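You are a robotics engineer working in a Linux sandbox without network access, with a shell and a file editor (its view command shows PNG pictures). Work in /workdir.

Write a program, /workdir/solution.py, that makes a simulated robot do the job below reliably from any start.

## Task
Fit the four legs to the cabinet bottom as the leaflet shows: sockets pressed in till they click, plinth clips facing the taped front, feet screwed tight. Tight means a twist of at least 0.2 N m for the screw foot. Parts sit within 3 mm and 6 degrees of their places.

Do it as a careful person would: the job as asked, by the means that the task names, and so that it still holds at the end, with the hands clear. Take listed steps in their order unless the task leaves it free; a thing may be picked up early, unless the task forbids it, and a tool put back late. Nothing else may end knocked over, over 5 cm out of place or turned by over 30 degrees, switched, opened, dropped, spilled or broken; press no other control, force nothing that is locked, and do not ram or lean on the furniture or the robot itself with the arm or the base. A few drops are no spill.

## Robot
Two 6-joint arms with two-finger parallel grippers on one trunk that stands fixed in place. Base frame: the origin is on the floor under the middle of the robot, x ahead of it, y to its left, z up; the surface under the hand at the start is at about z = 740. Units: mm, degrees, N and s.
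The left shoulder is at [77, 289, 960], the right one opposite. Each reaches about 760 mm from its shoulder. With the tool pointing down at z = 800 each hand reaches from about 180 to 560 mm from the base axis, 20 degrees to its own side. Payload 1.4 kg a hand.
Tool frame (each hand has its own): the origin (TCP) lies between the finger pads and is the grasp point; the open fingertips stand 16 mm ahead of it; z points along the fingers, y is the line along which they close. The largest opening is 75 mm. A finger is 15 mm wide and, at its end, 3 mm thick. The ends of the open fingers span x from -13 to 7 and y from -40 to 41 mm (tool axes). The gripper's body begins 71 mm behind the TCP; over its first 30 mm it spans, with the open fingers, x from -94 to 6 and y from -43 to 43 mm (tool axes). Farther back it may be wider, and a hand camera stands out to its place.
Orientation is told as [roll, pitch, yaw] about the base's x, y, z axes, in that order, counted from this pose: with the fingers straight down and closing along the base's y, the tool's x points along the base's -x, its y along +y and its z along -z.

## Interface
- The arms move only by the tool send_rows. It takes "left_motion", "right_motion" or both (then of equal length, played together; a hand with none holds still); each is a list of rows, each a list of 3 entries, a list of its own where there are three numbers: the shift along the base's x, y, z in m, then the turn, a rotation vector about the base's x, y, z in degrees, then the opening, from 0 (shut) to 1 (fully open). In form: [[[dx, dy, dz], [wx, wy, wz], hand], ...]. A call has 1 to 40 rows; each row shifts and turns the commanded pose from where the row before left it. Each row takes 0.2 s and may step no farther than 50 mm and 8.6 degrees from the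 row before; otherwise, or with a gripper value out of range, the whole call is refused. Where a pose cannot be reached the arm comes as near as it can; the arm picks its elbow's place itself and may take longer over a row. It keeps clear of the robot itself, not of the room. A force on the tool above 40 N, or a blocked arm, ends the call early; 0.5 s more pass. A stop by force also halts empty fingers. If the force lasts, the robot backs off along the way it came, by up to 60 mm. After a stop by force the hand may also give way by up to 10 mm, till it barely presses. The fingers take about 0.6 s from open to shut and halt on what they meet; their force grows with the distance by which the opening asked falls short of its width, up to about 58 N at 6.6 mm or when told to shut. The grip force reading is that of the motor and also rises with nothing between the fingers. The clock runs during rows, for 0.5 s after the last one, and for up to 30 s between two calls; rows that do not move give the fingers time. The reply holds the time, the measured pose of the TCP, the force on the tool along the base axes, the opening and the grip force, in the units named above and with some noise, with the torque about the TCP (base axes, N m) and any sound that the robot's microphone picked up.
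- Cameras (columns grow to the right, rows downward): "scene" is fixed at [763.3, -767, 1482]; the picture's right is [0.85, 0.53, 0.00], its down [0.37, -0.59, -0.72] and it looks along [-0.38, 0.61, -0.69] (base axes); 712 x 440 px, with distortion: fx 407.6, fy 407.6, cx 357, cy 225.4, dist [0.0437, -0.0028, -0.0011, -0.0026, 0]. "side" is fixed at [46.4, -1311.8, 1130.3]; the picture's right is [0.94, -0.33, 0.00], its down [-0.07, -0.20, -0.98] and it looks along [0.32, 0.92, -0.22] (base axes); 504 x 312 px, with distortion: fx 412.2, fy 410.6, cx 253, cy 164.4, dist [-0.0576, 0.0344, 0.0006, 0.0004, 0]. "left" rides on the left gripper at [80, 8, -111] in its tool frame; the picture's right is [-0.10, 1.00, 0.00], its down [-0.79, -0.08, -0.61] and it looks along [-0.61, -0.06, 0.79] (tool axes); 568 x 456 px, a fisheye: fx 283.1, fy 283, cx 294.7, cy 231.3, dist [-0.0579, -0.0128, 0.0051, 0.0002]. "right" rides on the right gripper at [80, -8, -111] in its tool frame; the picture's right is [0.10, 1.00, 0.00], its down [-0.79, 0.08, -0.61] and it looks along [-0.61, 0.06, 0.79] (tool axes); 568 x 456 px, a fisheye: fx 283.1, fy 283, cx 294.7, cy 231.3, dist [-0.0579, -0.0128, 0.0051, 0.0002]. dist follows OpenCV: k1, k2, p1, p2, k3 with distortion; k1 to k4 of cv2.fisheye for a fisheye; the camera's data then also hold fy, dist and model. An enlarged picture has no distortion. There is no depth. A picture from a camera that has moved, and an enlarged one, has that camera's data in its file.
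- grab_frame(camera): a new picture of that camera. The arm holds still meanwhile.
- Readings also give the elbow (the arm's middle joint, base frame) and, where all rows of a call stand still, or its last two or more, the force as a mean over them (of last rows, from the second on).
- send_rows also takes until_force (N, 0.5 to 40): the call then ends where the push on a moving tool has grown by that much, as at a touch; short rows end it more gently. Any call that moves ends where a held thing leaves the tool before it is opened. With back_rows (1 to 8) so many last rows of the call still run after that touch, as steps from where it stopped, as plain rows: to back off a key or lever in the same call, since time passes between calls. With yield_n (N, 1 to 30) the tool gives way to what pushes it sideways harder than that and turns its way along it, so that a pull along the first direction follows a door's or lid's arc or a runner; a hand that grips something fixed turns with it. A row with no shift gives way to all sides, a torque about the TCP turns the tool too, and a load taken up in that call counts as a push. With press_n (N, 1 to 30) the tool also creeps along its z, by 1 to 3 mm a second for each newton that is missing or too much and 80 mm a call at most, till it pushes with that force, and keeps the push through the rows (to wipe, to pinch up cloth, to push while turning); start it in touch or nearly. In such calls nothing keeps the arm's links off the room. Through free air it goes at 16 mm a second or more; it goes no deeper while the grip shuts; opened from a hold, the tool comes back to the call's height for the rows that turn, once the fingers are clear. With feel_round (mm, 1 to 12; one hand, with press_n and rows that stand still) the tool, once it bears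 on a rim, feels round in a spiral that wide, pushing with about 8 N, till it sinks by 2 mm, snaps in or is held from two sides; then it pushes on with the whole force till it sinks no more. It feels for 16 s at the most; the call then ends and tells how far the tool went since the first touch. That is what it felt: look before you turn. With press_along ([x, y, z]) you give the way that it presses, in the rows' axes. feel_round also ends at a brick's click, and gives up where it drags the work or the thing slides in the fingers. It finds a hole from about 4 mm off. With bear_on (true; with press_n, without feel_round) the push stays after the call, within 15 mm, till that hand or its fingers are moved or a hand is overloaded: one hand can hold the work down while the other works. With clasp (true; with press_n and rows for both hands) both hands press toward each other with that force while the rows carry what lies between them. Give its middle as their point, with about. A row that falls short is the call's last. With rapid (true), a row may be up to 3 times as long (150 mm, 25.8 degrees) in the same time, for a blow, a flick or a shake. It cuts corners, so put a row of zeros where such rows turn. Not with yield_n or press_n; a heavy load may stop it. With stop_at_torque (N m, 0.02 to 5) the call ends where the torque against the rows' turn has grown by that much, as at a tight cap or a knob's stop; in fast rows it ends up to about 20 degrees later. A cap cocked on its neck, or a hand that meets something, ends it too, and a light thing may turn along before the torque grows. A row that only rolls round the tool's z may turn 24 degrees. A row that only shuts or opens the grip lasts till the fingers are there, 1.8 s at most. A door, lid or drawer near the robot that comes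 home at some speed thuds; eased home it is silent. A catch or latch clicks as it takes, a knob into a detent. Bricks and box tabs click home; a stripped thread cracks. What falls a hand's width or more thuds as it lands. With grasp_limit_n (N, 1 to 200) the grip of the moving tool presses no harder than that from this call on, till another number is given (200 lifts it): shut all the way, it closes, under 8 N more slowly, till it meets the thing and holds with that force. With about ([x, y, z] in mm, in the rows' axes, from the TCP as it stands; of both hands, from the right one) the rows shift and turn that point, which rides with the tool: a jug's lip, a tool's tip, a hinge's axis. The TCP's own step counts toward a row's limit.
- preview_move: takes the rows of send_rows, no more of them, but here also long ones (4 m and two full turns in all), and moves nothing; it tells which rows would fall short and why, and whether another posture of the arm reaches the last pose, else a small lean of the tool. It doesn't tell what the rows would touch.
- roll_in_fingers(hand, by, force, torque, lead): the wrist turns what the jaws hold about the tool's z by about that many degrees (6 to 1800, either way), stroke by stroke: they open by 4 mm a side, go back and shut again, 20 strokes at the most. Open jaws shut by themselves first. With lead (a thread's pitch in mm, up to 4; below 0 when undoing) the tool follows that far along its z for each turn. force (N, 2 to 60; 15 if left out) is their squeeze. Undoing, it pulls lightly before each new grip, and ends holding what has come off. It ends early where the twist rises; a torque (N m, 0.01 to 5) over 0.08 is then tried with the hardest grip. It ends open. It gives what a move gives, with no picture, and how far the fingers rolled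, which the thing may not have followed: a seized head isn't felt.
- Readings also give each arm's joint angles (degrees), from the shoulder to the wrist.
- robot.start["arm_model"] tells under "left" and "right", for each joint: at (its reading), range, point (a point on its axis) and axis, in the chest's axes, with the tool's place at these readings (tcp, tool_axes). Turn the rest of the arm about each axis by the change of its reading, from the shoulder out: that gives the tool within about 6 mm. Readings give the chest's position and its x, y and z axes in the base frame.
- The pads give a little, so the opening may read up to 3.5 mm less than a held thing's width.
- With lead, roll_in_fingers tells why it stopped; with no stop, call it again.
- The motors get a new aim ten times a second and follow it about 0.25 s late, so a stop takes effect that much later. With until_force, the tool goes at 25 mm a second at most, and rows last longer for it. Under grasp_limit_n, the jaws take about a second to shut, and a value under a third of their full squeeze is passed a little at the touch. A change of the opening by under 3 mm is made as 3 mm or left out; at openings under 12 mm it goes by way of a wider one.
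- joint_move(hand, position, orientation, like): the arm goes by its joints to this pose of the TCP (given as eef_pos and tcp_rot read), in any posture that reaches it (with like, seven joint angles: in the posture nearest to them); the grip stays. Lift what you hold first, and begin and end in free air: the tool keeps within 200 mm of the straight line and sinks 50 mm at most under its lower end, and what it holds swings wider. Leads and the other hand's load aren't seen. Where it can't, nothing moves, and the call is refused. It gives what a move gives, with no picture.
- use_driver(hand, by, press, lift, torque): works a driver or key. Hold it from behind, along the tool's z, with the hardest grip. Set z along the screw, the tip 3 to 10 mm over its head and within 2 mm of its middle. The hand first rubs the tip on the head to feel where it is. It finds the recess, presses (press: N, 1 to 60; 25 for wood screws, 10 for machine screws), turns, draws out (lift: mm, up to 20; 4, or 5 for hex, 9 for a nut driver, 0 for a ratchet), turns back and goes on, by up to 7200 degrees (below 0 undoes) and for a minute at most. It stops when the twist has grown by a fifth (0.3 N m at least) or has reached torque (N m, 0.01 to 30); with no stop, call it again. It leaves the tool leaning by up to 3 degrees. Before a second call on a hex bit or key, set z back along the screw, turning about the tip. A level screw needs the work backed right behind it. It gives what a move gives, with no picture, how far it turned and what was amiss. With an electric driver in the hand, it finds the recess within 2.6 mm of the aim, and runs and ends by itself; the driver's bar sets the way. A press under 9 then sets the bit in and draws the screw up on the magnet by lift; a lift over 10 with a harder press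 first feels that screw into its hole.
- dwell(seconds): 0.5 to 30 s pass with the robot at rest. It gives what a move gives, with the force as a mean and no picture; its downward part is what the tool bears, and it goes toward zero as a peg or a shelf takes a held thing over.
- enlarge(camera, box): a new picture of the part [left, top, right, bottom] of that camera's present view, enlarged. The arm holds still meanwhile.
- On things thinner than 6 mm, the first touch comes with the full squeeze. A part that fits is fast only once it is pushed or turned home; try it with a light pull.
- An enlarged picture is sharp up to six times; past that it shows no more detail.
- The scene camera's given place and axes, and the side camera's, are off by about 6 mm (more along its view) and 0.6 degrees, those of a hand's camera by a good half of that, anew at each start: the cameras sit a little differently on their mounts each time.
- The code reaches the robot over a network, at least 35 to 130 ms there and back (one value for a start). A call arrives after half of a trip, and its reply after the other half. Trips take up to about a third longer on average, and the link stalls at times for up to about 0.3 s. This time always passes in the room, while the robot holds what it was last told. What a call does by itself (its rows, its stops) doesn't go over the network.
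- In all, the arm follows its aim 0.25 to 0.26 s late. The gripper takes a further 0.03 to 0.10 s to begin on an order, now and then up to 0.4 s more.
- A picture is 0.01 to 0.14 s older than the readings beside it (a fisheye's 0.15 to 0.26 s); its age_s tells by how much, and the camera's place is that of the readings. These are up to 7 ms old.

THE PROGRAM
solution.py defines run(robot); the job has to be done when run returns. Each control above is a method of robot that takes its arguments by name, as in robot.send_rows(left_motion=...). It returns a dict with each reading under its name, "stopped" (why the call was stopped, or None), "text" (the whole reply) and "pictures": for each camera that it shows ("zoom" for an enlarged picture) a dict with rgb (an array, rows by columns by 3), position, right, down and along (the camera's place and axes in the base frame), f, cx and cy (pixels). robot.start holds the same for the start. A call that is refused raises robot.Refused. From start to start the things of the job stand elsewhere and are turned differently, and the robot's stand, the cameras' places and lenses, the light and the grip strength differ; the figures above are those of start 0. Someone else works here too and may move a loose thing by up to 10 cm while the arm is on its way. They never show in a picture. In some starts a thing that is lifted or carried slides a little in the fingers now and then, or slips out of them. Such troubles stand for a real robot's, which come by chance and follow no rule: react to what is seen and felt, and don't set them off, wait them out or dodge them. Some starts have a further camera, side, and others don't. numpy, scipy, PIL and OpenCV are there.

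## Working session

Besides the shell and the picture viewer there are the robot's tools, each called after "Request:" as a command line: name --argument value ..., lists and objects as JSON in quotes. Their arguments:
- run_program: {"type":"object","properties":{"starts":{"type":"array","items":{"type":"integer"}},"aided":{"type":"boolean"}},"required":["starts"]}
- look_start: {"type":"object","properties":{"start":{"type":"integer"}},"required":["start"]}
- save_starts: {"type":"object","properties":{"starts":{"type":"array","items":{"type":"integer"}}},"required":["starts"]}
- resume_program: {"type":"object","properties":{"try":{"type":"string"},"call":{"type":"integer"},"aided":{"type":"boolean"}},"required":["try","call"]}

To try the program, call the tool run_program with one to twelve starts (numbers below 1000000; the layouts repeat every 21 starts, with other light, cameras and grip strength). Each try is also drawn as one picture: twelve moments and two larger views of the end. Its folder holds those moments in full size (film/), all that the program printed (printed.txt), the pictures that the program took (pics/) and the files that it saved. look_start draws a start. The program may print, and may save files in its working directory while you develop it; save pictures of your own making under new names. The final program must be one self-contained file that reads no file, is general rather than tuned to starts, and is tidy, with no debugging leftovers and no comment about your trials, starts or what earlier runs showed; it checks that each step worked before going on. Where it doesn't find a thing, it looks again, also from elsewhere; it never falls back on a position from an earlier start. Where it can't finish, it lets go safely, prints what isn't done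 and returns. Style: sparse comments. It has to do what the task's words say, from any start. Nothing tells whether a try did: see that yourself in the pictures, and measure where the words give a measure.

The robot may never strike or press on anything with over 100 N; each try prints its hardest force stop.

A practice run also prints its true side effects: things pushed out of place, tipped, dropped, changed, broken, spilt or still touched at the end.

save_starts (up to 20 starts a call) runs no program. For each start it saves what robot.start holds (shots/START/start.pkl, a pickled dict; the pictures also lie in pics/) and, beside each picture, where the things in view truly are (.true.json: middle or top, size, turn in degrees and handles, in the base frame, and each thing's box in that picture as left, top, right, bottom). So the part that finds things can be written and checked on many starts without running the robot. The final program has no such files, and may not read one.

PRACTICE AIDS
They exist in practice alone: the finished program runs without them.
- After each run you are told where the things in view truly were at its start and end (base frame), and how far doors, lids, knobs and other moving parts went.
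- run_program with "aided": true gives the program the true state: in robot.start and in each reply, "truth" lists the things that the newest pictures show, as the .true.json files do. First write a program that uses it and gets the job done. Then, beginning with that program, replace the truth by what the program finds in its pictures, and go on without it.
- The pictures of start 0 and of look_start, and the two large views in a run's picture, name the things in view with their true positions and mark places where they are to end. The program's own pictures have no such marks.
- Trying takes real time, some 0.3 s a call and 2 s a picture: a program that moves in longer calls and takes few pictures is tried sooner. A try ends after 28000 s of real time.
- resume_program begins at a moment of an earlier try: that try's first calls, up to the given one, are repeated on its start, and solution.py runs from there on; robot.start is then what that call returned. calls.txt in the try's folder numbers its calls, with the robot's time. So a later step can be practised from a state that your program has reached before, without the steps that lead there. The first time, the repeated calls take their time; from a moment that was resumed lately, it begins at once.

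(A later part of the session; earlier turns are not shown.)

```bash
cd /workdir && wc -l src/*.py && cat mk.sh
```

```text
   113 src/a_base.py
   198 src/b_shapes.py
   246 src/c_vision.py
   424 src/d_arm.py
    35 src/devlog.py
    27 src/e1.py
    39 src/e2.py
    39 src/e3.py
    26 src/e4.py
    40 src/e5.py
    61 src/e6.py
    34 src/e7.py
    39 src/e8.py
    45 src/e9.py
   218 src/e_find.py
   309 src/f_plan.py
   537 src/g_job.py
    36 src/kin0.py
  2466 total
#!/bin/bash
cd /workdir; if [ -z "$1" ]; then cat src/[a-z]_*.py > solution.py; else cat src/[a-z]_*.py src/devlog.py src/$1.py > solution.py; fi; python3 -m py_compile solution.py
```

```bash
cd /workdir && cat src/a_base.py src/b_shapes.py
```

```text
"""Fits four legs to a cabinet bottom: sockets, tubes, plinth clips, then feet.

Both arms are first calibrated by looking at the panel. Parts are found by fitting their
shapes to the hand cameras' pictures; a small planner chooses grasps, and set-downs where a
part has to change hands or be turned. Units: mm and radians; DEG marks degrees.
"""
import itertools

import cv2
import numpy as np
from scipy.spatial import ConvexHull
from scipy.spatial.transform import Rotation

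DEG = np.pi / 180
EX, EY, EZ = np.eye(3)
HANDS = ('left', 'right')
TABLE_Z = 740.0
BOARD_Z = TABLE_Z + 9
PANEL_Z = TABLE_Z + 18
LEGS = [(-92, -104), (92, -104), (-92, 104), (92, 104)]
TOOL_DOWN = np.diag([-1.0, 1.0, -1.0])


class Trouble(Exception):
    """A step did not work out as planned."""


class Lost(Trouble):
    """A part is no longer where it was last known to be."""

    def __init__(self, message, place):
        super().__init__(message)
        self.place = place


# ---------------------------------------------------------------- poses

def norm(v):
    return float(np.linalg.norm(v))


def dot(a, b):
    return (a * b).sum(-1)


def unit(v):
    v = np.asarray(v, float)
    return v / (np.linalg.norm(v, axis=-1, keepdims=True) + 1e-12)


def wrap(angle, period=2 * np.pi):
    return (angle + period / 2) % period - period / 2


def rot(vector):
    return cv2.Rodrigues(np.array(vector, float))[0]


def rotvec(R):
    return Rotation.from_matrix(R).as_rotvec()


def frame(p=(0, 0, 0), R=None):
    M = np.eye(4)
    M[:3, 3] = p
    if R is not None:
        M[:3, :3] = R
    return M


def turn(axis, angle):
    return frame(R=rot(axis * angle))


def level(x, y, z, yaw=0.0):
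    return frame((x, y, z), rot(EZ * yaw))


def inv(M):
    return frame(-M[:3, :3].T @ M[:3, 3], M[:3, :3].T)


def apply(M, points):
    return np.asarray(points, float) @ M[:3, :3].T + M[:3, 3]


def nudge(M, step):
    """M shifted and turned about its own origin, in the outer frame's axes."""
    return frame(M[:3, 3] + step[:3], rot(step[3:]) @ M[:3, :3])


def offset(A, B):
    """The step that nudges A onto B."""
    return np.r_[B[:3, 3] - A[:3, 3], rotvec(B[:3, :3] @ A[:3, :3].T)]


def raised(M, dz):
    return frame(M[:3, 3] + EZ * dz, M[:3, :3])


def yaw_of(M):
    return float(np.arctan2(M[1, 0] - M[0, 1], M[0, 0] + M[1, 1]))


def lean_of(M):
    return float(np.arccos(np.clip(M[2, 2], -1, 1)))


def tool_pose(p, heading, tilt):
    """Fingers down, then leaned by tilt toward the heading, with the camera behind them."""
    return frame(p, rot(EZ * heading) @ rot(-EY * tilt) @ TOOL_DOWN)


# ---------------------------------------------------------------- shapes

def circle(r, z, n=40, phase=0.0):
    a = phase + np.arange(n) * 2 * np.pi / n
    return np.c_[r * np.cos(a), r * np.sin(a), np.full(n, float(z))]


def hexagon(across, z):
    """Two of the flats face along x."""
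    return circle(across / np.sqrt(3), z, 6, 30 * DEG)


def rounded(width, depth, r, z):
    points = []
    for k, (sx, sy) in enumerate(((1, 1), (-1, 1), (-1, -1), (1, -1))):
        for a in (k + np.linspace(0, 1, 5)) * np.pi / 2:
            points.append((sx * (width / 2 - r) + r * np.cos(a), sy * (depth / 2 - r) + r * np.sin(a), z))
    return np.array(points)


def rectangle(x0, x1, y0, y1, z):
    return np.array([(x0, y0, z), (x1, y0, z), (x1, y1, z), (x0, y1, z)], float)


def box(x0, x1, y0, y1, z0, z1):
    return np.r_[rectangle(x0, x1, y0, y1, z0), rectangle(x0, x1, y0, y1, z1)]


class Shape:
    """A union of convex pieces, with points sampled along the edges that show in pictures."""

    def __init__(self, colour=None, spacing=2.5):
        self.colour, self.spacing = colour, spacing
        self.pieces, self.samples = [], []

    def solid(self, *loops):
        self.pieces.append(np.vstack(loops))

    def edge(self, a, b, normal_a, normal_b, smooth=False):
        count = max(1, round(norm(b - a) / self.spacing))
        for t in (np.arange(count) + 0.5) / count:
            self.samples.append(np.r_[a + t * (b - a), unit(b - a), normal_a, normal_b, smooth])

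    def skin(self, loops, first=True, last=True):
        """Edges of the surface through these loops; first and last close it with flat caps."""
        loops = list(loops)
        if first:
            loops.insert(0, 0 * loops[0] + loops[0].mean(0))
        if last:
            loops.append(0 * loops[-1] + loops[-1].mean(0))
        L = np.array(loops)
        N = np.roll(L, -1, 1)
        normals = unit(np.cross(N[1:] - L[:-1], L[1:] - N[:-1]))
        for i, j in np.ndindex(normals.shape[:2]):
            bend = normals[i, j] @ normals[i, j - 1]
            if bend < 0.9999:
                self.edge(L[i, j], L[i + 1, j], normals[i, j - 1], normals[i, j], bend > 0.7)
            if i:
                self.edge(L[i, j], N[i, j], normals[i - 1, j], normals[i, j], normals[i - 1, j] @ normals[i, j] > 0.95)

    def done(self):
        planes, self.firsts = [], []
        for piece in self.pieces:
            self.firsts.append(sum(map(len, planes)))
            equations = ConvexHull(piece).equations
            planes.append(equations[np.unique(equations.round(4), axis=0, return_index=True)[1]])
        self.planes = np.vstack(planes)
        self.corners = np.vstack(self.pieces)
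        self.centre = (self.corners.min(0) + self.corners.max(0)) / 2
        self.radius = np.linalg.norm(self.corners - self.centre, axis=1).max()
        if self.samples:
            S = np.array(self.samples)
            S = S[self.distance(S[:, :3]) > -0.3]
            self.points, self.tangents, self.normal_a, self.normal_b = (S[:, i:i + 3] for i in (0, 3, 6, 9))
            self.smooth = S[:, 12] > 0
        return self

    def distance(self, points):
        """A lower bound of each point's distance to the shape; negative inside."""
        d = points @ self.planes[:, :3].T + self.planes[:, 3]
        return np.maximum.reduceat(d, self.firsts, axis=-1).min(-1)

    def hides(self, eye, points, grow=0.0):
        """Which of the sight lines from eye to the points run through the shape."""
        rays = points - eye
        out = np.zeros(len(points), bool)
        t = np.clip(rays @ (self.centre - eye) / (rays ** 2).sum(1), 0, 1)
        near = np.linalg.norm(eye + rays * t[:, None] - self.centre, axis=1) < self.radius + abs(grow)
        if near.any():
            slope = rays[near] @ self.planes[:, :3].T + 1e-12
            t = (grow - self.planes[:, :3] @ eye - self.planes[:, 3]) / slope
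            enter = np.maximum.reduceat(np.where(slope < 0, t, 0), self.firsts, axis=1)
            leave = np.minimum.reduceat(np.where(slope > 0, t, 1), self.firsts, axis=1)
            out[near] = (np.maximum(enter, 0) < np.minimum(leave, 1)).any(1)
        return out

    def filling(self, step):
        """Grid points inside the shape."""
        lo, hi = self.corners.min(0), self.corners.max(0)
        axes = [np.linspace(a + 1, b - 1, max(2, int((b - a) / step) + 1)) for a, b in zip(lo, hi)]
        grid = np.stack(np.meshgrid(*axes), -1).reshape(-1, 3)
        return grid[self.distance(grid) < 0]


def socket_shape():
    """Origin under the flange; the dowels lie along y."""
    s = Shape('black')
    plate = [rounded(52, 66, 7.8, 0), rounded(52, 66, 7.8, 2.8), rounded(51.2, 65.2, 7.4, 3.2)]
    s.solid(*plate)
    s.skin(plate)
    collar = [hexagon(38.1, 3.2), hexagon(38.1, 27), hexagon(29.8, 27), hexagon(26.8, 25.5), hexagon(26.8, 3.2)]
    s.skin(collar, False, False)
    for j in range(6):
        s.solid(*[loop[[j - 1, j]] for loop in collar])
    for y in (-16, 16):
        dowel = [circle(r, z, 16) + (0, y, 0) for r, z in ((2.8, -10), (3.8, -8.5), (3.8, 0))]
        s.solid(*dowel)
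        s.skin(dowel, True, False)
    return s.done()


def tube_shape():
    """Origin at the hexagonal end."""
    s = Shape('grey')
    spigot = [hexagon(23.4, 0), hexagon(26.1, 1.5), hexagon(26.1, 24.5)]
    s.solid(*spigot)
    s.skin(spigot, True, False)
    s.solid(circle(16, 24.5, 20), circle(16, 78, 20))
    s.solid(circle(14, 78, 20), circle(14, 96, 20))
    s.skin([circle(16, 24.5), circle(16, 78), circle(14.1, 78), circle(14.1, 94), circle(13.1, 96)])
    return s.done()


def foot_shape():
    """Origin at the mouth of the neck."""
    s = Shape('black')
    profile = [(18.7, 0), (18.7, 27), (27.8, 34), (28.6, 34), (28.6, 44)]
    for i in (0, 1, 3):
        s.solid(circle(*profile[i], 20), circle(*profile[i + 1], 20))
    s.skin([circle(r, z) for r, z in profile])
    return s.done()


def clip_shape():
    """Origin under the middle of the ring; the plate faces -y."""
    s = Shape('orange')
    wall = np.array([(16.7, 0), (20.7, 0), (20.7, 20), (16.7, 20)])
    loops = [np.c_[wall[:, 0] * np.cos(a), wall[:, 0] * np.sin(a), wall[:, 1]] for a in np.linspace(420, 120, 31) * DEG]
    s.skin(loops)
    for i in range(0, 30, 3):
        s.solid(loops[i], loops[i + 1], loops[i + 2], loops[i + 3])
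    for x, y0, y1 in ((7, -28, -18), (21.9, -31.9, -27.9)):
        s.solid(box(-x, x, y0, y1, 0, 20))
        s.skin([rectangle(-x, x, y0, y1, 0), rectangle(-x, x, y0, y1, 20)])
    return s.done()


def panel_shape():
    """Origin in the middle of the top; the tape lies toward -y."""
    s = Shape('white', 6.0)
    s.solid(box(-132, 132, -150, 150, -18, 0))
    top = rectangle(-132, 132, -149, 150, 0)
    for a, b in zip(top, np.roll(top, -1, 0)):
        outward = unit(np.cross(b - a, EZ))
        s.edge(a, b, EZ, outward)
        s.edge(a - 18 * EZ, b - 18 * EZ, outward, -EZ)
    holes = [circle(4, 0, 16) + (x, y + d, 0) for (x, y), d in itertools.product(LEGS, (-16, 16))]
    for loop in [rectangle(-50, 50, -144, -120, 0)] + holes:
        for a, b in zip(loop, np.roll(loop, -1, 0)):
            s.edge(a, b, EZ, unit(EZ - 0.01 * unit(np.cross(b - a, EZ))))
    return s.done()


# z, far edge in x, and the inner and outer face's distance from the pad
FINGER_SECTIONS = [(-74, -94, 4, 28), (-51.5, -94, 4.1, 23), (-35.1, -54.2, 3.1, 16.2), (-17.5, -33.7, 1, 8.9),
                   (-7.5, -24.7, 0.5, 6.3), (5.5, -13.1, 0, 4.3), (13.5, -5.3, 0, 2.8)]


def finger_shape(sides, gap=0.0):
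    """Fingers in tool axes, with their pads this far apart."""
    s = Shape('black')
    for side in sides:
        loops = [rectangle(x, 6, *sorted((side * (gap / 2 + inner), side * (gap / 2 + outer))), z)
                 for z, x, inner, outer in FINGER_SECTIONS]
        for pair in zip(loops, loops[1:]):
            s.solid(*pair)
        s.skin(loops[2:], False, True)
    return s.done()


def palm_shape():
    s = Shape()
    s.solid(box(-96, 7, -45, 45, -87, -61))
    s.solid(box(-94, -70, -25, 25, -112, -87))
    s.solid(circle(31, -87, 12) - EX * 44, circle(31, -200, 12) - EX * 44)
    return s.done()
```

```bash
cd /workdir && cat src/c_vision.py
```

```text
# ---------------------------------------------------------------- pictures

def camera_pose(picture):
    u, _, vt = np.linalg.svd(np.array([picture['right'], picture['down'], picture['along']], float).T)
    return frame(picture['position'], u @ vt)


def ramp(x, lo, hi):
    return np.clip((x - lo) / (hi - lo), 0, 1)


class Body:
    def __init__(self, shape, pose):
        self.shape, self.pose = shape, pose


class View:
    """A picture, the camera's pose, and the bodies that ride with the camera (in its frame)."""

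    def __init__(self, picture, pose, gain=(1, 1, 1), riders=()):
        self.pose, self.riders = pose, list(riders)
        self.focal = np.array([picture['f'], picture.get('fy', picture['f'])], float)
        self.centre = np.array([picture['cx'], picture['cy']], float)
        self.model, self.dist = picture.get('model'), picture.get('dist')
        self.raw = np.asarray(picture['rgb'])
        self.size = np.array(self.raw.shape[1::-1])
        self.balance(gain)

    def balance(self, gain):
        self.rgb = cv2.GaussianBlur(self.raw.astype(np.float32), (0, 0), 0.7) * np.float32(gain)
        red, green, blue = self.rgb[::4, ::4].transpose(2, 0, 1)
        wood = (red > 1.2 * blue + 4) & (red < 1.6 * green) & (red > green)
        self.wood = float(np.percentile(green[wood], 70)) if wood.mean() > 0.03 else 0.65 * float(np.percentile(green, 85))

    def pixels(self, X):
        """Pixels of points given in the camera's frame."""
        if self.model == 'fisheye':
            r = np.hypot(X[..., 0], X[..., 1]) + 1e-9
            a = np.arctan2(r, X[..., 2])
            k, a2 = self.dist, a * a
            u = X[..., :2] * (a * (1 + a2 * (k[0] + a2 * (k[1] + a2 * (k[2] + a2 * k[3])))) / r)[..., None]
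        else:
            u = X[..., :2] / np.maximum(X[..., 2:], 1e-3)
        return u * self.focal + self.centre

    def project(self, points):
        """Pixels of base-frame points, and which of them lie in the picture."""
        X = apply(inv(self.pose), points)
        uv = self.pixels(X)
        ahead = X[..., 2] > 0.45 * np.linalg.norm(X, axis=-1)
        return uv, ahead & (uv > 3).all(-1) & (uv < self.size - 4).all(-1)

    def colours(self, uv, image=None):
        uv = uv.astype(np.float32)
        return cv2.remap(self.rgb if image is None else image, uv[..., 0], uv[..., 1], cv2.INTER_LINEAR,
                         borderMode=cv2.BORDER_REPLICATE)

    def likeness(self, rgb, colour):
        """How well each colour fits the named one, from 0 to 1."""
        red, green, blue = np.moveaxis(rgb, -1, 0)
        warm = (red - blue) / (red + blue + 12)
        light = green / self.wood
        if colour == 'orange':
            return ramp((red - green) / (red + green + 10), 0.19, 0.28)
        if colour == 'yellow':
            return ramp((np.minimum(red, green) - blue) / (green + 10), 0.35, 0.5) * ramp(green / (red + 1), 0.9, 0.98)
        if colour == 'white':
            return ramp(warm, 0.14, 0.07) * ramp(light, 0.75, 1.05)
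        plain = ramp(warm + 0.17 * light, 0.27, 0.19) * ramp(warm, -0.26, -0.17)
        if colour == 'grey':
            return plain * ramp(light, 0.08, 0.2) * ramp(light, 1.5, 1.2)
        return np.maximum(ramp(light, 0.3, 0.18), plain * ramp(light, 0.65, 0.42))

    def placed(self, body):
        return self.pose @ body.pose if body in self.riders else body.pose

    def hidden(self, points, bodies, but=None, grow=0.6):
        out = np.zeros(len(points), bool)
        for body in itertools.chain(self.riders, bodies):
            if body is not but:
                back = inv(self.placed(body))
                out |= body.shape.hides(apply(back, self.pose[:3, 3]), apply(back, points), grow)
        return out


class Edges:
    """The edges of one body as one view should show them, and what the picture has across each."""

    def __init__(self, view, body, others, reach):
        self.view, self.body = view, body
        shape, M = body.shape, view.placed(body)
        eye = apply(inv(M), view.pose[:3, 3])
        sight = unit(eye - shape.points)
        a, b = (sight * shape.normal_a).sum(1), (sight * shape.normal_b).sum(1)
        contour = a * b <= 0
        index = np.flatnonzero(contour | ((np.minimum(a, b) > 0.12) & ~shape.smooth))
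        world = apply(M, shape.points[index])
        keep = view.project(world)[1] & ~shape.hides(eye, shape.points[index], -0.25)
        keep[keep] = ~view.hidden(world[keep], others, body)
        index = index[keep]
        self.count = len(index)
        if not self.count:
            return
        self.points = P = shape.points[index]
        outward = unit(np.cross(shape.tangents[index], sight[index]))
        first, second = shape.normal_a[index], shape.normal_b[index]
        facing = second - first * dot(first, second)[:, None] if shape.colour == 'white' else first + second
        outward *= np.where((outward * facing).sum(1) < 0, -1, 1)[:, None]
        self.outer = contour[index] & ~shape.hides(eye, eye + (P + 0.8 * outward - eye) * 3)
        if shape.colour == 'white':
            self.outer = (second[:, 2] > 0.5) | (self.outer & (first[:, 2] > 0.5))
        self.shiny = ~shape.smooth[index] & np.any([(c > 0) & (c < 0.55) & (n @ M[2, :3] > 0.7)
                                                    for c, n in ((a[index], first), (b[index], second))], 0)
        self.uv, ahead, aside = view.project(apply(M, np.array([P, P + 0.1 * shape.tangents[index], P + 0.1 * outward])))[0]
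        along = unit(ahead - self.uv)
        self.normal = along[:, ::-1] * (1, -1)
        self.normal *= np.where(((aside - self.uv) * self.normal).sum(1) < 0, -1, 1)[:, None]
        self.scale = float(np.median(np.linalg.norm(aside - self.uv, axis=1))) * 10
        self.clear = np.minimum(1, np.linalg.norm(ahead - self.uv, axis=1) * 10 * shape.spacing / 2.5)
        self.measure(along, int(np.ceil(reach * self.scale)) + 5)

    def measure(self, along, half):
        view, colour = self.view, self.body.shape.colour
        self.steps = np.arange(-half, half + 1.0)
        line = self.uv[:, None] + self.steps[:, None] * self.normal[:, None]
        rgb = sum(view.colours(line + k * along[:, None]) for k in (-1, 0, 1)) / 3
        slope = np.gradient(rgb, axis=1)
        like = view.likeness(rgb, colour)
        inside, outside = np.roll(like, 3, 1), np.roll(like, -3, 1)
        size = np.linalg.norm(slope, axis=2) / 1.73
        if colour == 'white':
            size, gate = np.maximum(-slope[..., 2], 0), 0.3 + 0.7 * inside
        else:
            change = ramp(slope.sum(2), -1, 1) if colour == 'black' else 1 - 0.6 * np.minimum(inside, outside)
            gate = np.where(self.outer[:, None], (0.15 + 0.85 * inside) * (0.2 + 0.8 * change),
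                            0.6 * np.minimum(inside, outside))
            if colour == 'black':
                gate[self.shiny] = np.maximum(gate, np.where(self.outer[:, None], 0.6, 0.6 * np.maximum(inside, outside)))[self.shiny]
        before, after = np.roll(size, 1, 1), np.roll(size, -1, 1)
        peak = (size > before) & (size >= after) & (abs(self.steps) < half - 2)
        contrast = (size / (2.0 + 0.03 * rgb.mean(2))) ** 2
        self.strength = peak * gate * contrast / (1 + contrast) * (0.7 + 0.3 * size / (size.max(1, keepdims=True) + 1e-6))
        self.place = self.steps + peak * 0.5 * (after - before) / np.maximum(2 * size - before - after, 1e-6)

    def best_shift(self, reach):
        """The shift in the picture that lays most edges on something."""
        span = reach * self.scale
        step = max(1.0, span / 12)
        grid = np.arange(-span, span + 0.1, step)
        shifts = np.stack(np.meshgrid(grid, grid), -1).reshape(-1, 2)
        width = 2 * int(step + 0.7) + 1
        wide = cv2.blur(cv2.dilate(self.strength.astype(np.float32), np.ones((1, width))), (width, 1))
        columns = np.clip(np.rint(self.normal @ shifts.T - self.steps[0]).astype(int), 0, len(self.steps) - 1)
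        votes = self.clear @ np.take_along_axis(wide, columns, 1)
        return shifts[np.argmax(votes * (1 - 0.1 * (shifts ** 2).sum(1) / span ** 2))]

    def match(self, window, shift=(0, 0)):
        expected = self.normal @ shift
        self.window = max(window * self.scale, 1.2)
        merit = self.strength * np.exp(-0.5 * ((self.place - expected[:, None]) / self.window) ** 2)
        pick = (np.arange(self.count), merit.argmax(1))
        self.found = self.place[pick]
        self.weight = self.strength[pick] * (abs(self.found - expected) < 2.5 * self.window) * self.clear

    def linearise(self):
        """Residuals in pixels, and their slopes for steps of the body and of the camera."""
        view, M = self.view, self.view.placed(self.body)
        world = apply(M, self.points)
        X = apply(inv(view.pose), world)
        uv = view.pixels(np.array([X, X + 0.01 * EX, X + 0.01 * EY, X + 0.01 * EZ]))
        slope = ((uv[1:] - uv[0]) * self.normal).sum(2).T * 100
        residual = ((uv[0] - self.uv) * self.normal).sum(1) - self.found
        if self.body in view.riders:
            return residual, np.c_[slope, np.cross(X - self.body.pose[:3, 3], slope)], None
        slope = slope @ view.pose[:3, :3].T
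        return (residual, np.c_[slope, np.cross(world - M[:3, 3], slope)],
                -np.c_[slope, np.cross(world - view.pose[:3, 3], slope)])

    def support(self):
        """The weight of the outline that lies on an edge of the picture, of the whole outline, and all edges' merit."""
        near = np.exp(-0.5 * (self.place / max(0.9, 0.45 * self.scale)) ** 2)
        found = np.minimum(1, np.where(self.outer, 1.4, 2.2) * (self.strength * near).max(1))
        weight = self.clear * self.outer
        return weight @ found, weight.sum(), self.clear @ (found - 0.15)


def slack(xy, z, lean, yaw):
    """Prior information from the spreads of a pose, in mm and degrees."""
    return np.diag(1 / np.array([xy, xy, z, lean * DEG, lean * DEG, yaw * DEG]) ** 2)


def slack_along(R, shifts, turns):
    """The same, for spreads along and about the axes of R."""
    axes = np.kron(np.eye(2), R)
    return axes @ np.diag(1 / np.r_[shifts, np.array(turns) * DEG] ** 2) @ axes.T


def all_edges(views, targets, others, reach):
    riders = {body for view in views for body in view.riders}
    blockers = [body for body in dict.fromkeys([*targets, *others]) if body not in riders]
    sets = [Edges(view, body, blockers, reach) for view in views for body in targets
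            if body in view.riders or body not in riders]
    return [edges for edges in sets if edges.count > 5]


def rate(views, body, others=()):
    """The share of the body's outline that the views show, and a merit to choose between poses by."""
    found, whole, merit = np.sum([(0, 0, 0)] + [edges.support() for edges in all_edges(views, [body], others, 1)], 0)
    return found / (whole + 4), merit


def fit(views, targets, loose, others=(), reach=5.0, finest=0.4):
    """Moves the loose bodies and views so that the targets' edges lie on those of the pictures.

    loose maps each to its prior information. Returns the information of each after the fit.
    """
    index = {thing: slice(6 * i, 6 * i + 6) for i, thing in enumerate(loose)}
    first = {thing: thing.pose for thing in loose}
    windows = [reach * 0.4]
    while windows[-1] > finest * 1.01:
        windows.append(max(finest, windows[-1] * 0.55))
    for stage, window in enumerate(windows + [finest]):
        sets = all_edges(views, targets, others, reach * 1.3 if stage == 0 else window * 2.5)
        for edges in sets:
            edges.match(window, edges.best_shift(reach) if stage == 0 and reach > 1.5 else (0, 0))
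        for step in range(4):
            H, g = np.zeros((6 * len(loose),) * 2), np.zeros(6 * len(loose))
            for thing, prior in loose.items():
                H[index[thing], index[thing]] = prior
                g[index[thing]] = prior @ offset(first[thing], thing.pose)
            for edges in sets:
                residual, by_body, by_view = edges.linearise()
                width = edges.window * (4 if step == 0 and stage == 0 else 0.6)
                weight = edges.weight / (1 + (residual / width) ** 2) / (0.5 * edges.window) ** 2
                slopes = [(index[t], J) for t, J in ((edges.body, by_body), (edges.view, by_view))
                          if t in loose and J is not None]
                for rows, A in slopes:
                    g[rows] += A.T @ (weight * residual)
                    for columns, B in slopes:
                        H[rows, columns] += A.T @ (weight[:, None] * B)
            change = -np.linalg.solve(H, g)
            for thing in loose:
                thing.pose = nudge(thing.pose, change[index[thing]])
    return {thing: H[rows, rows] for thing, rows in index.items()}
```

```bash
cd /workdir && cat src/d_arm.py
```

```text
# ---------------------------------------------------------------- the arms

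FULL_OPENING = 75.0
FINGERS = {side: finger_shape([side]) for side in (-1, 1)}
PALM = palm_shape()
PANEL = panel_shape()
JOINTS = [0, 1, 3, 4, 5, 6]


class Chain:
    """Kinematics of one arm as its motors tell them."""

    def __init__(self, model, chest):
        self.rest = np.array(model['at'])[JOINTS] * DEG
        self.limits = np.array(model['range'])[JOINTS] * DEG
        self.points = np.array(model['point'])[JOINTS] + chest
        self.axes = unit(np.array(model['axis'])[JOINTS])
        u, _, vt = np.linalg.svd(np.array(model['tool_axes']).T)
        self.tool = frame(np.array(model['tcp']) + chest, u @ vt)
        P, A = self.points, self.axes
        wrist = P[5] + A[5] * ((P[4] - P[5]) @ A[5])
        self.wrist = apply(inv(self.tool), wrist)
        self.base = P[0]
        self.shoulder = (norm((P[1] - P[0])[:2]), P[1][2])
        self.links = (norm(P[2] - P[1]), norm(P[3] - P[2]), norm(wrist - P[3]))
        self.signs, self.zero = np.ones(6), np.zeros(6)
        at_rest = self.solve(self.tool)[0]
        self.signs = np.sign(np.diag(self.solve(np.array([self.forward(self.rest + 0.01 * e) for e in np.eye(6)]))[0] - at_rest))
        self.zero = self.rest - self.signs * at_rest

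    def forward(self, q, joints=False):
        M, points, axes = np.eye(4), [], []
        for p, a, angle in zip(self.points, self.axes, q - self.rest):
            points.append(M[:3, :3] @ p + M[:3, 3])
            axes.append(M[:3, :3] @ a)
            R = rot(a * angle)
            M = M @ frame(p - R @ p, R)
        return (M @ self.tool, np.array(points), np.array(axes)) if joints else M @ self.tool

    def solve(self, M, bend=0.0):
        """Joint angles for a stack of poses, with the elbow bent at least so far, and the reach in mm left unused."""
        x, z = M[..., :3, 0], M[..., :3, 2]
        wrist = M[..., :3, :3] @ self.wrist + M[..., :3, 3]
        d = wrist - self.base
        swing = np.arctan2(d[..., 1], d[..., 0])
        out = np.stack([np.cos(swing), np.sin(swing), 0 * swing], -1)
        across = np.cross(EZ, out)
        pitch = np.arctan2(dot(z, out), z[..., 2]) % (2 * np.pi)
        upper, fore, drop = self.links
        r = dot(d, out) - self.shoulder[0] - drop * np.sin(pitch)
        h = wrist[..., 2] - self.shoulder[1] - drop * np.cos(pitch)
        span = np.hypot(r, h)
        elbow = np.arccos(np.clip((span ** 2 - upper ** 2 - fore ** 2) / (2 * upper * fore), -1, np.cos(bend)))
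        lift = np.arctan2(r, h) - np.arctan2(fore * np.sin(elbow), upper + fore * np.cos(elbow))
        hinge = unit(np.cross(across, z))
        roll = np.arctan2(dot(np.cross(hinge, x), z), dot(hinge, x))
        angles = np.stack([swing, lift, elbow, pitch - lift - elbow, np.arcsin(np.clip(dot(z, across), -1, 1)), roll], -1)
        return self.zero + self.signs * angles, upper + fore - span


class Arm:
    """One arm with its camera. Poses are true ones, through a calibration against the panel."""

    SPREADS = np.r_[30, 30, 8, np.array([1.0, 1.0, 5.0]) * DEG,            # base
                    0.8, 0.8, 0.8, np.full(3, 0.5 * DEG),                  # camera
                    np.array([0.1, 1.5, 1.5, 4, 3, 5]) * DEG,              # joint zeros
                    np.array([0.08, 0.08, 0.5, 0.5]) * DEG,                # sag per N m
                    np.array([0.04, 0.05, 0.05]) * DEG, 1.5, 1.5, 1.5]     # play, link lengths
    PLAY = np.array([0.14, 0.05, 0.05]) * DEG
    STIFFNESS = np.array([80.0, 80, 80, 10, 10, 10])
    FRICTION = np.array([0.12, 0.42, 0.2, 0.26, 0.26, 0.22]) * DEG
    MOST_LAG = np.array([0.6, 1.5, 1.5, 1.5, 1.0, 1.0]) * DEG
    LOOSE_JOINTS = [0, 4, 5]
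    MARGINS = np.array([3, 3, 3, 2.5, 12, 4]) * DEG
    MOST_WRIST_TORQUE = 2.0

    def __init__(self, link, name):
        self.link, self.name = link, name
        self.side = 1 if name == 'left' else -1
        self.chain = Chain(link.reply['arm_model'][name], np.array(link.reply['chest position']))
        self.camera = inv(self.reading()) @ camera_pose(link.reply['pictures'][name])
        self.errors, self.sights, self.gain = np.zeros(len(self.SPREADS)), [], np.ones(3)
        self.q = self.aim = self.command = self.chain.solve(self.reading())[0]
        self.lag, self.heading, self.play = np.zeros(6), np.zeros(6), np.zeros(3)
        self.rows, self.trail = [], []
        self.opening = FULL_OPENING
        self.load = self.grasp = None

    def reading(self):
        reply = self.link.reply
        R = Rotation.from_euler('xyz', reply[self.name + '_tcp_rot'], degrees=True).as_matrix()
        return frame(reply[self.name + '_eef_pos'], R @ TOOL_DOWN)

    def width(self):
        return self.link.reply[self.name + '_gripper_width']

    def twist(self):
        """The torque with which the work resists a clockwise turn."""
        return self.link.reply[self.name + '_ft_torque'][2]

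    def track(self, q):
        self.play = self.play_after(q)
        self.q = q

    def play_after(self, q):
        return np.clip(self.play + (q - self.q)[self.LOOSE_JOINTS] / self.PLAY, -1, 1)

    def true_camera(self, reading, play, errors=None):
        e = self.errors if errors is None else errors
        q = self.chain.solve(reading)[0]
        M, P, A = self.chain.forward(q, True)
        weights = np.array([14, 10, 8, 9]) / 1000
        centres = np.array([(P[1] + P[2]) / 2, (P[2] + P[3]) / 2, (P[3] + P[4]) / 2, apply(M, (-30, 0, -110))])
        moments = [A[j] @ np.cross(weights[j - 1:] @ (centres[j - 1:] - P[j]), -EZ) for j in range(1, 5)]
        q = q + e[12:18]
        q[1:5] += e[18:22] * (moments - np.array([10, 5, 0, 0]))
        q[self.LOOSE_JOINTS] += (e[22:25] - self.PLAY) * play
        stretch = frame(e[25:28] @ unit(P[2:5] - P[1:4]))
        C = stretch @ self.chain.forward(q) @ inv(M) @ reading @ self.camera @ frame(e[6:9], rot(e[9:12]))
        return self.base_error(e) @ C

    @staticmethod
    def base_error(e):
        middle = np.array([450, 0, PANEL_Z])
        return frame(middle + e[:3], rot(e[3:6])) @ frame(-middle)

    def pose(self):
        return self.true_camera(self.reading(), self.play) @ inv(self.camera)

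    def reading_for(self, M, play=None):
        """What the motors have to read for the tool to be truly at M."""
        reading = self.chain.forward(self.joints_for(M)[0])
        for _ in range(3):
            now = self.play_after(self.chain.solve(reading)[0]) if play is None else play
            reading = nudge(reading, offset(self.true_camera(reading, now) @ inv(self.camera), M))
        return reading

    def joints_for(self, M):
        """Joint readings for a stack of true poses, and how far in mm each is from the arm's limits."""
        e = self.errors
        flange = inv(self.base_error(e)) @ M @ self.camera @ inv(self.camera @ frame(e[6:9], rot(e[9:12])))
        q, spare = self.chain.solve(flange, 15 * DEG)
        q = q - e[12:18]
        room = np.minimum(q - self.chain.limits[:, 0], self.chain.limits[:, 1] - q) - self.MARGINS
        return q, np.minimum(spare - 6, 2 * room.min(-1) / DEG)

    def pose_at(self, q):
        e = self.errors
        return (self.base_error(e) @ self.chain.forward(q + e[12:18]) @ self.camera @ frame(e[6:9], rot(e[9:12]))
                @ inv(self.camera))

    def within_reach(self, M):
        q, room = self.joints_for(M)
        return M if room > 0 else self.pose_at(q)

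    def held(self):
        """The load's pose in tool axes."""
        return self.camera @ self.load.pose

    def carrying(self, pose):
        """The tool's pose that brings the load to this one."""
        return pose @ inv(self.held())

    def misfit(self):
        return np.median([norm(offset(self.true_camera(reading, play), C)[:3]) for reading, play, C, _ in self.sights])

    def calibrate(self, view, information):
        """Takes in where the camera truly was for this view."""
        spread = np.linalg.inv(information) + np.linalg.inv(slack(0.25, 0.25, 0.05, 0.05))
        self.sights.append((view.reading, view.play, view.pose, np.linalg.cholesky(np.linalg.inv(spread)).T))

        def misses(x):
            return np.concatenate([L @ offset(self.true_camera(reading, play, x * self.SPREADS), C)
                                   for reading, play, C, L in self.sights])

        x = self.errors / self.SPREADS
        for _ in range(2):
            r = misses(x)
            J = np.array([misses(x + 1e-3 * e) - r for e in np.eye(len(x))]).T * 1e3
            weight = np.ones(len(r))
            for _ in range(4):
                step = -np.linalg.solve(J.T @ (weight[:, None] * J) + np.eye(len(x)), J.T @ (weight * r) + x)
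                weight = np.repeat(1 / (1 + ((r + J @ step).reshape(-1, 6) ** 2).mean(1) / 9), 6)
            x = x + step
        self.errors = x * self.SPREADS

    def find_fingers(self, views):
        """Corrects the camera's place on the hand from how the open fingers show."""
        hand = Body(finger_shape((-1, 1), FULL_OPENING), inv(self.camera))
        for view in views:
            view.riders = [hand, Body(PALM, hand.pose)]
        fit(views, [hand], {hand: slack(6, 8, 0.05, 0.05)}, reach=8)
        self.camera = inv(hand.pose)
        for view in views:
            view.riders = self.riders()

    def riders(self):
        back = inv(self.camera)
        bodies = [Body(FINGERS[side], back @ frame((0, side * self.width() / 2, 0))) for side in (-1, 1)]
        return bodies + [Body(PALM, back)] + ([self.load] if self.load else [])

    def look(self, points=None, margin=10):
        """A new view: the whole picture, or the part with these points enlarged."""
        pose = self.true_camera(self.reading(), self.play)
        if points is None:
            picture = self.link.call('grab_frame', camera=self.name)['pictures'][self.name]
        else:
            whole = self.link.whole[self.name]
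            uv = whole.pixels(apply(inv(pose), points))
            half = min(max(np.ptp(uv, axis=0).max() / 2 + margin, 48), 150)
            middle = np.clip((uv.min(0) + uv.max(0)) / 2, half, whole.size - half - 1)
            corners = np.rint(np.r_[middle - half, middle + half]).astype(int)
            picture = self.link.call('enlarge', camera=self.name, box=corners.tolist())['pictures']['zoom']
        view = View(picture, pose, self.gain, self.riders())
        view.reading, view.play = self.reading(), self.play
        return view

    def queue(self, commands, wait=0):
        """Adds rows that command these joint angles, then rows that stand still. Nothing moves before send."""
        steps = []
        for q in commands:
            step = offset(self.chain.forward(self.command), self.chain.forward(q))
            count = int(max(norm(step[:3]) / 48, norm(step[3:]) / (8.4 * DEG))) + 1
            steps += [step / count] * count
            self.command = q
            self.trail.append(q)
        self.rows += [[(step[:3] / 1000).tolist(), (step[3:] / DEG).tolist(), self.opening / FULL_OPENING]
                      for step in steps + [np.zeros(6)] * wait]
        return self

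    def send(self, wait=1, free=True, **options):
        """Plays the queued rows and tells whether they were stopped; free means that they end touching nothing."""
        rows, trail, stopped = self.queue([], wait).rows, self.trail, None
        self.rows, self.trail = [], []
        while rows and not stopped:
            stopped = self.link.call('send_rows', **{self.name + '_motion': rows[:40]}, **options)['stopped']
            rows = rows[40:]
        self.aim = self.chain.solve(self.reading())[0]
        if len(trail) > 2:
            self.track(self.aim - (trail[-1] - trail[-3]))
        self.track(self.aim)
        if stopped:
            self.command, self.lag, self.heading = self.q, np.zeros(6), np.zeros(6)
        elif free:
            self.lag = np.clip(self.command - self.q, -self.MOST_LAG, self.MOST_LAG)
        if self.load and self.width() < self.grasp.width - 12:
            self.load = None
            raise Lost('it slipped out of the fingers', self.pose()[:3, 3])
        if stopped and free:
            raise Trouble(stopped)
        return bool(stopped)

    def follow(self, path, force=None, point=None):
        """Queues these joint readings, leading each joint by its friction and by what a force takes."""
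        for q in path:
            heading = np.clip(self.heading + (q - self.aim) / (0.08 * DEG), -1, 1)
            self.lag = self.lag + self.FRICTION * (heading - self.heading)
            self.heading, self.aim = heading, q
            self.queue([q + self.lag + (0 if force is None else self.lead(q, force, point))])
        return self

    def sweep(self, path):
        """Queues a smooth move through a list of joint readings."""
        path = np.array([self.aim, *path])
        dense = np.vstack([np.linspace(a, b, 3, endpoint=False) for a, b in zip(path, path[1:])] + [path[-1:]])
        poses = [self.chain.forward(q) for q in dense]
        gaps = [offset(a, b) for a, b in zip(poses, poses[1:])]
        length = np.r_[0, np.cumsum([max(norm(g[:3]) / 42, norm(g[3:]) / (7.6 * DEG), 1e-6) for g in gaps])]
        count = int(length[-1] + 2.6)
        speed = np.minimum(1, np.minimum(np.arange(count) + 1, count - np.arange(count)) / 2.5)
        marks = np.cumsum(speed) / speed.sum() * length[-1]
        return self.follow(np.array([np.interp(marks, length, column) for column in dense.T]).T)

    def glide(self, M, speed=12.0):
        """Queues a straight move of the tool to M, at about speed mm a row."""
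        start = self.chain.forward(self.aim)
        step = offset(start, self.reading_for(self.within_reach(M)))
        count = int(max(norm(step[:3]) / speed, norm(step[3:]) / (5 * DEG))) + 1
        return self.follow(self.chain.solve(np.array([nudge(start, step * (i + 1) / count) for i in range(count)]))[0])

    def jacobian(self, q, point):
        """How a point of the tool moves, and the tool turns, with each joint."""
        M, P, A = self.chain.forward(q, True)
        return np.c_[np.cross(A, apply(M, point) - P), A].T

    def settle(self, M, point=(0, 0, 0), within=0.5, tries=8):
        """Corrects until this point of the tool is where M has it."""
        for _ in range(tries):
            now = self.pose()
            miss, twist = apply(M, point) - apply(now, point), offset(now, M)[3:]
            straight = norm(twist) < 0.8 * DEG
            if norm(miss[:2]) < within and abs(miss[2]) < 1.5 and straight:
                return
            J = self.jacobian(self.q, point)
            step = np.r_[np.linalg.solve(J[:3, :3], miss), 0, 0, 0] if straight else np.linalg.solve(J, np.r_[miss, twist])
            step[abs(step) * np.linalg.norm(J[:3] + 100 * J[3:], axis=0) < 0.25] = 0
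            self.follow([self.q + step * min(1, 3 * DEG / (abs(step).max() + 1e-9))]).send(2)

    def lead(self, q, force, point, twist=0.0):
        """How far the joints must be led for this point of the tool to push with a force (N) and a twist (N m).

        Where that would be too much for the wrist, the push is slanted toward the fingers' line.
        """
        J = self.jacobian(q, point)
        lever, force = J[:3, 3] / 1000, np.array(force, float)
        excess = lever @ force - np.clip(lever @ force, -self.MOST_WRIST_TORQUE, self.MOST_WRIST_TORQUE)
        force[:2] -= excess * lever[:2] / (lever[:2] @ lever[:2] + 1e-9)
        return J.T @ np.r_[force / 1000, 0, 0, twist] / self.STIFFNESS

    def bear(self, force, point=(0, 0, 0), twist=0.0, rows=3):
        """Queues a push from where the tool stands."""
        goal = self.aim + self.lag + self.lead(self.aim, force, point, twist)
        return self.queue(np.linspace(self.command, goal, rows + 1)[1:])

    def relax(self):
        self.lag, self.heading = self.lag - self.FRICTION * self.heading, np.zeros(6)
        return self.bear((0, 0, 0), rows=1 + int(abs(self.command - self.aim).max() / (3 * DEG)))

    def grip(self, width):
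        self.opening = width
        return self.queue([], 2)


class Link:
    """The robot, with its newest readings and the sounds heard."""

    def __init__(self, robot):
        self.robot, self.reply, self.heard = robot, robot.start, ''
        self.whole = {name: View(robot.start['pictures'][name], np.eye(4)) for name in HANDS}

    def call(self, name, **arguments):
        try:
            reply = getattr(self.robot, name)(**arguments)
        except self.robot.Refused as refusal:
            raise Trouble(f'{name} was refused: {refusal}') from refusal
        if 'left_eef_pos' in reply:
            self.reply = reply
        self.heard += str(reply.get('heard') or '')
        return reply


# ---------------------------------------------------------------- the panel

def white_gain(rgb):
    white = np.median(rgb.reshape(-1, 3), 0) + 1e-3
    return white[1] / white


def plan_view(view, colour, points, bodies=()):
    """How well the colour fits at each of a grid of points; nan where it can't be seen."""
    uv, seen = view.project(points)
    values = view.likeness(view.colours(uv), colour)
    seen &= view.colours(uv).max(-1) > 6
    seen[seen] = ~view.hidden(points[seen], bodies, grow=2)
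    return np.where(seen, values, np.nan)


def find_panel(view):
    """The panel's rough pose: a white rectangle with yellow tape along one short side."""
    cell = 5.0
    xs, ys = np.arange(100, 900, cell), np.arange(-450, 450, cell)
    grid = np.stack([*np.meshgrid(xs, ys), np.full((len(ys), len(xs)), PANEL_Z)], -1)
    yellow = np.nan_to_num(plan_view(view, 'yellow', grid)).astype(np.float32)
    white = np.nan_to_num(plan_view(view, 'white', grid) + yellow - 0.5).astype(np.float32)
    patch = np.stack(np.meshgrid(*[np.arange(-48, 49) * cell] * 2), -1)
    best = (0, None)
    for yaw, size in itertools.product(np.arange(0, 360, 4) * DEG, (0.92, 1.0, 1.08)):
        x, y = np.moveaxis(patch @ rot(EZ * yaw)[:2, :2] / size, -1, 0)
        out = np.maximum(abs(x) - 132, abs(y) - 150)
        outline = (out < 0) * (0.3 + 0.7 * (out > -25)) - 1.0 * ((out > 3) & (out < 25))
        tape = 3.0 * ((abs(x) < 55) & (abs(y + 132) < 18))
        score = cv2.filter2D(white, -1, np.float32(outline)) + cv2.filter2D(yellow, -1, np.float32(tape))
        row, column = np.unravel_index(score.argmax(), score.shape)
        if score[row, column] > best[0]:
            best = (score[row, column], level(xs[column], ys[row], PANEL_Z, yaw))
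    if best[1] is None:
        raise Trouble('the panel does not show')
    return best[1]


def sight_panel(view, panel, others=(), rough=False):
    """Corrects the view's pose from the panel's edges; returns the share found and the information."""
    start, best = view.pose, (0, view.pose, None)
    for reach in ((40, 20, 60) if rough else (0, 15, 40)):
        view.pose = start
        if reach:
            fit([view], [panel], {view: slack(12, 12, 4, 4)}, others, reach, 2.5)
        information = fit([view], [panel], {view: slack(15, 15, 5, 5)}, others, 6)
        share = rate([view], panel, others)[0]
        if share > best[0]:
            best = (share, view.pose, information[view])
        if best[0] > 0.8:
            break
    view.pose = best[1]
    return best[0], best[2]


def panel_poses(arm, panel, count, clear):
    """Postures, as unlike each other as may be, from which the camera sees most of the panel."""
    rng = np.random.default_rng(0)
    middle = panel.pose[:3, 3]
    marks = apply(panel.pose, PANEL.points[::6])
    probe, options = arm.link.whole[arm.name], []
    probe.riders = arm.riders()
    for _ in range(1500):
        p = middle + rng.uniform((-220, -160, 130), (80, 160, 210)) + EY * arm.side * 70
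        M = tool_pose(p, rng.uniform(-130, 130) * DEG, rng.uniform(-25, 55) * DEG) @ turn(EX, rng.uniform(-12, 12) * DEG)
        q, room = arm.joints_for(M)
        probe.pose = M @ arm.camera
        if room < 8 or probe.pose[2, 3] < PANEL_Z + 150 or p[0] < 300 or arm.side * p[1] < -40 or not clear(M):
            continue
        uv, seen = probe.project(marks)
        if (seen & (uv[:, 1] > 15) & ~probe.hidden(marks, ())).mean() > 0.7:
            options.append(q)
    chosen = [arm.q]
    while options and len(chosen) <= count:
        gaps = np.linalg.norm((np.array(options)[:, None] - chosen) * (0.7, 1, 1, 1, 1, 0.6), axis=2).min(1)
        chosen.append(options.pop(int(gaps.argmax())))
    tour = [chosen.pop(0)]
    while chosen:
        tour.append(chosen.pop(int(np.argmin([abs(q - tour[-1]).max() for q in chosen]))))
    return tour[1:]
```

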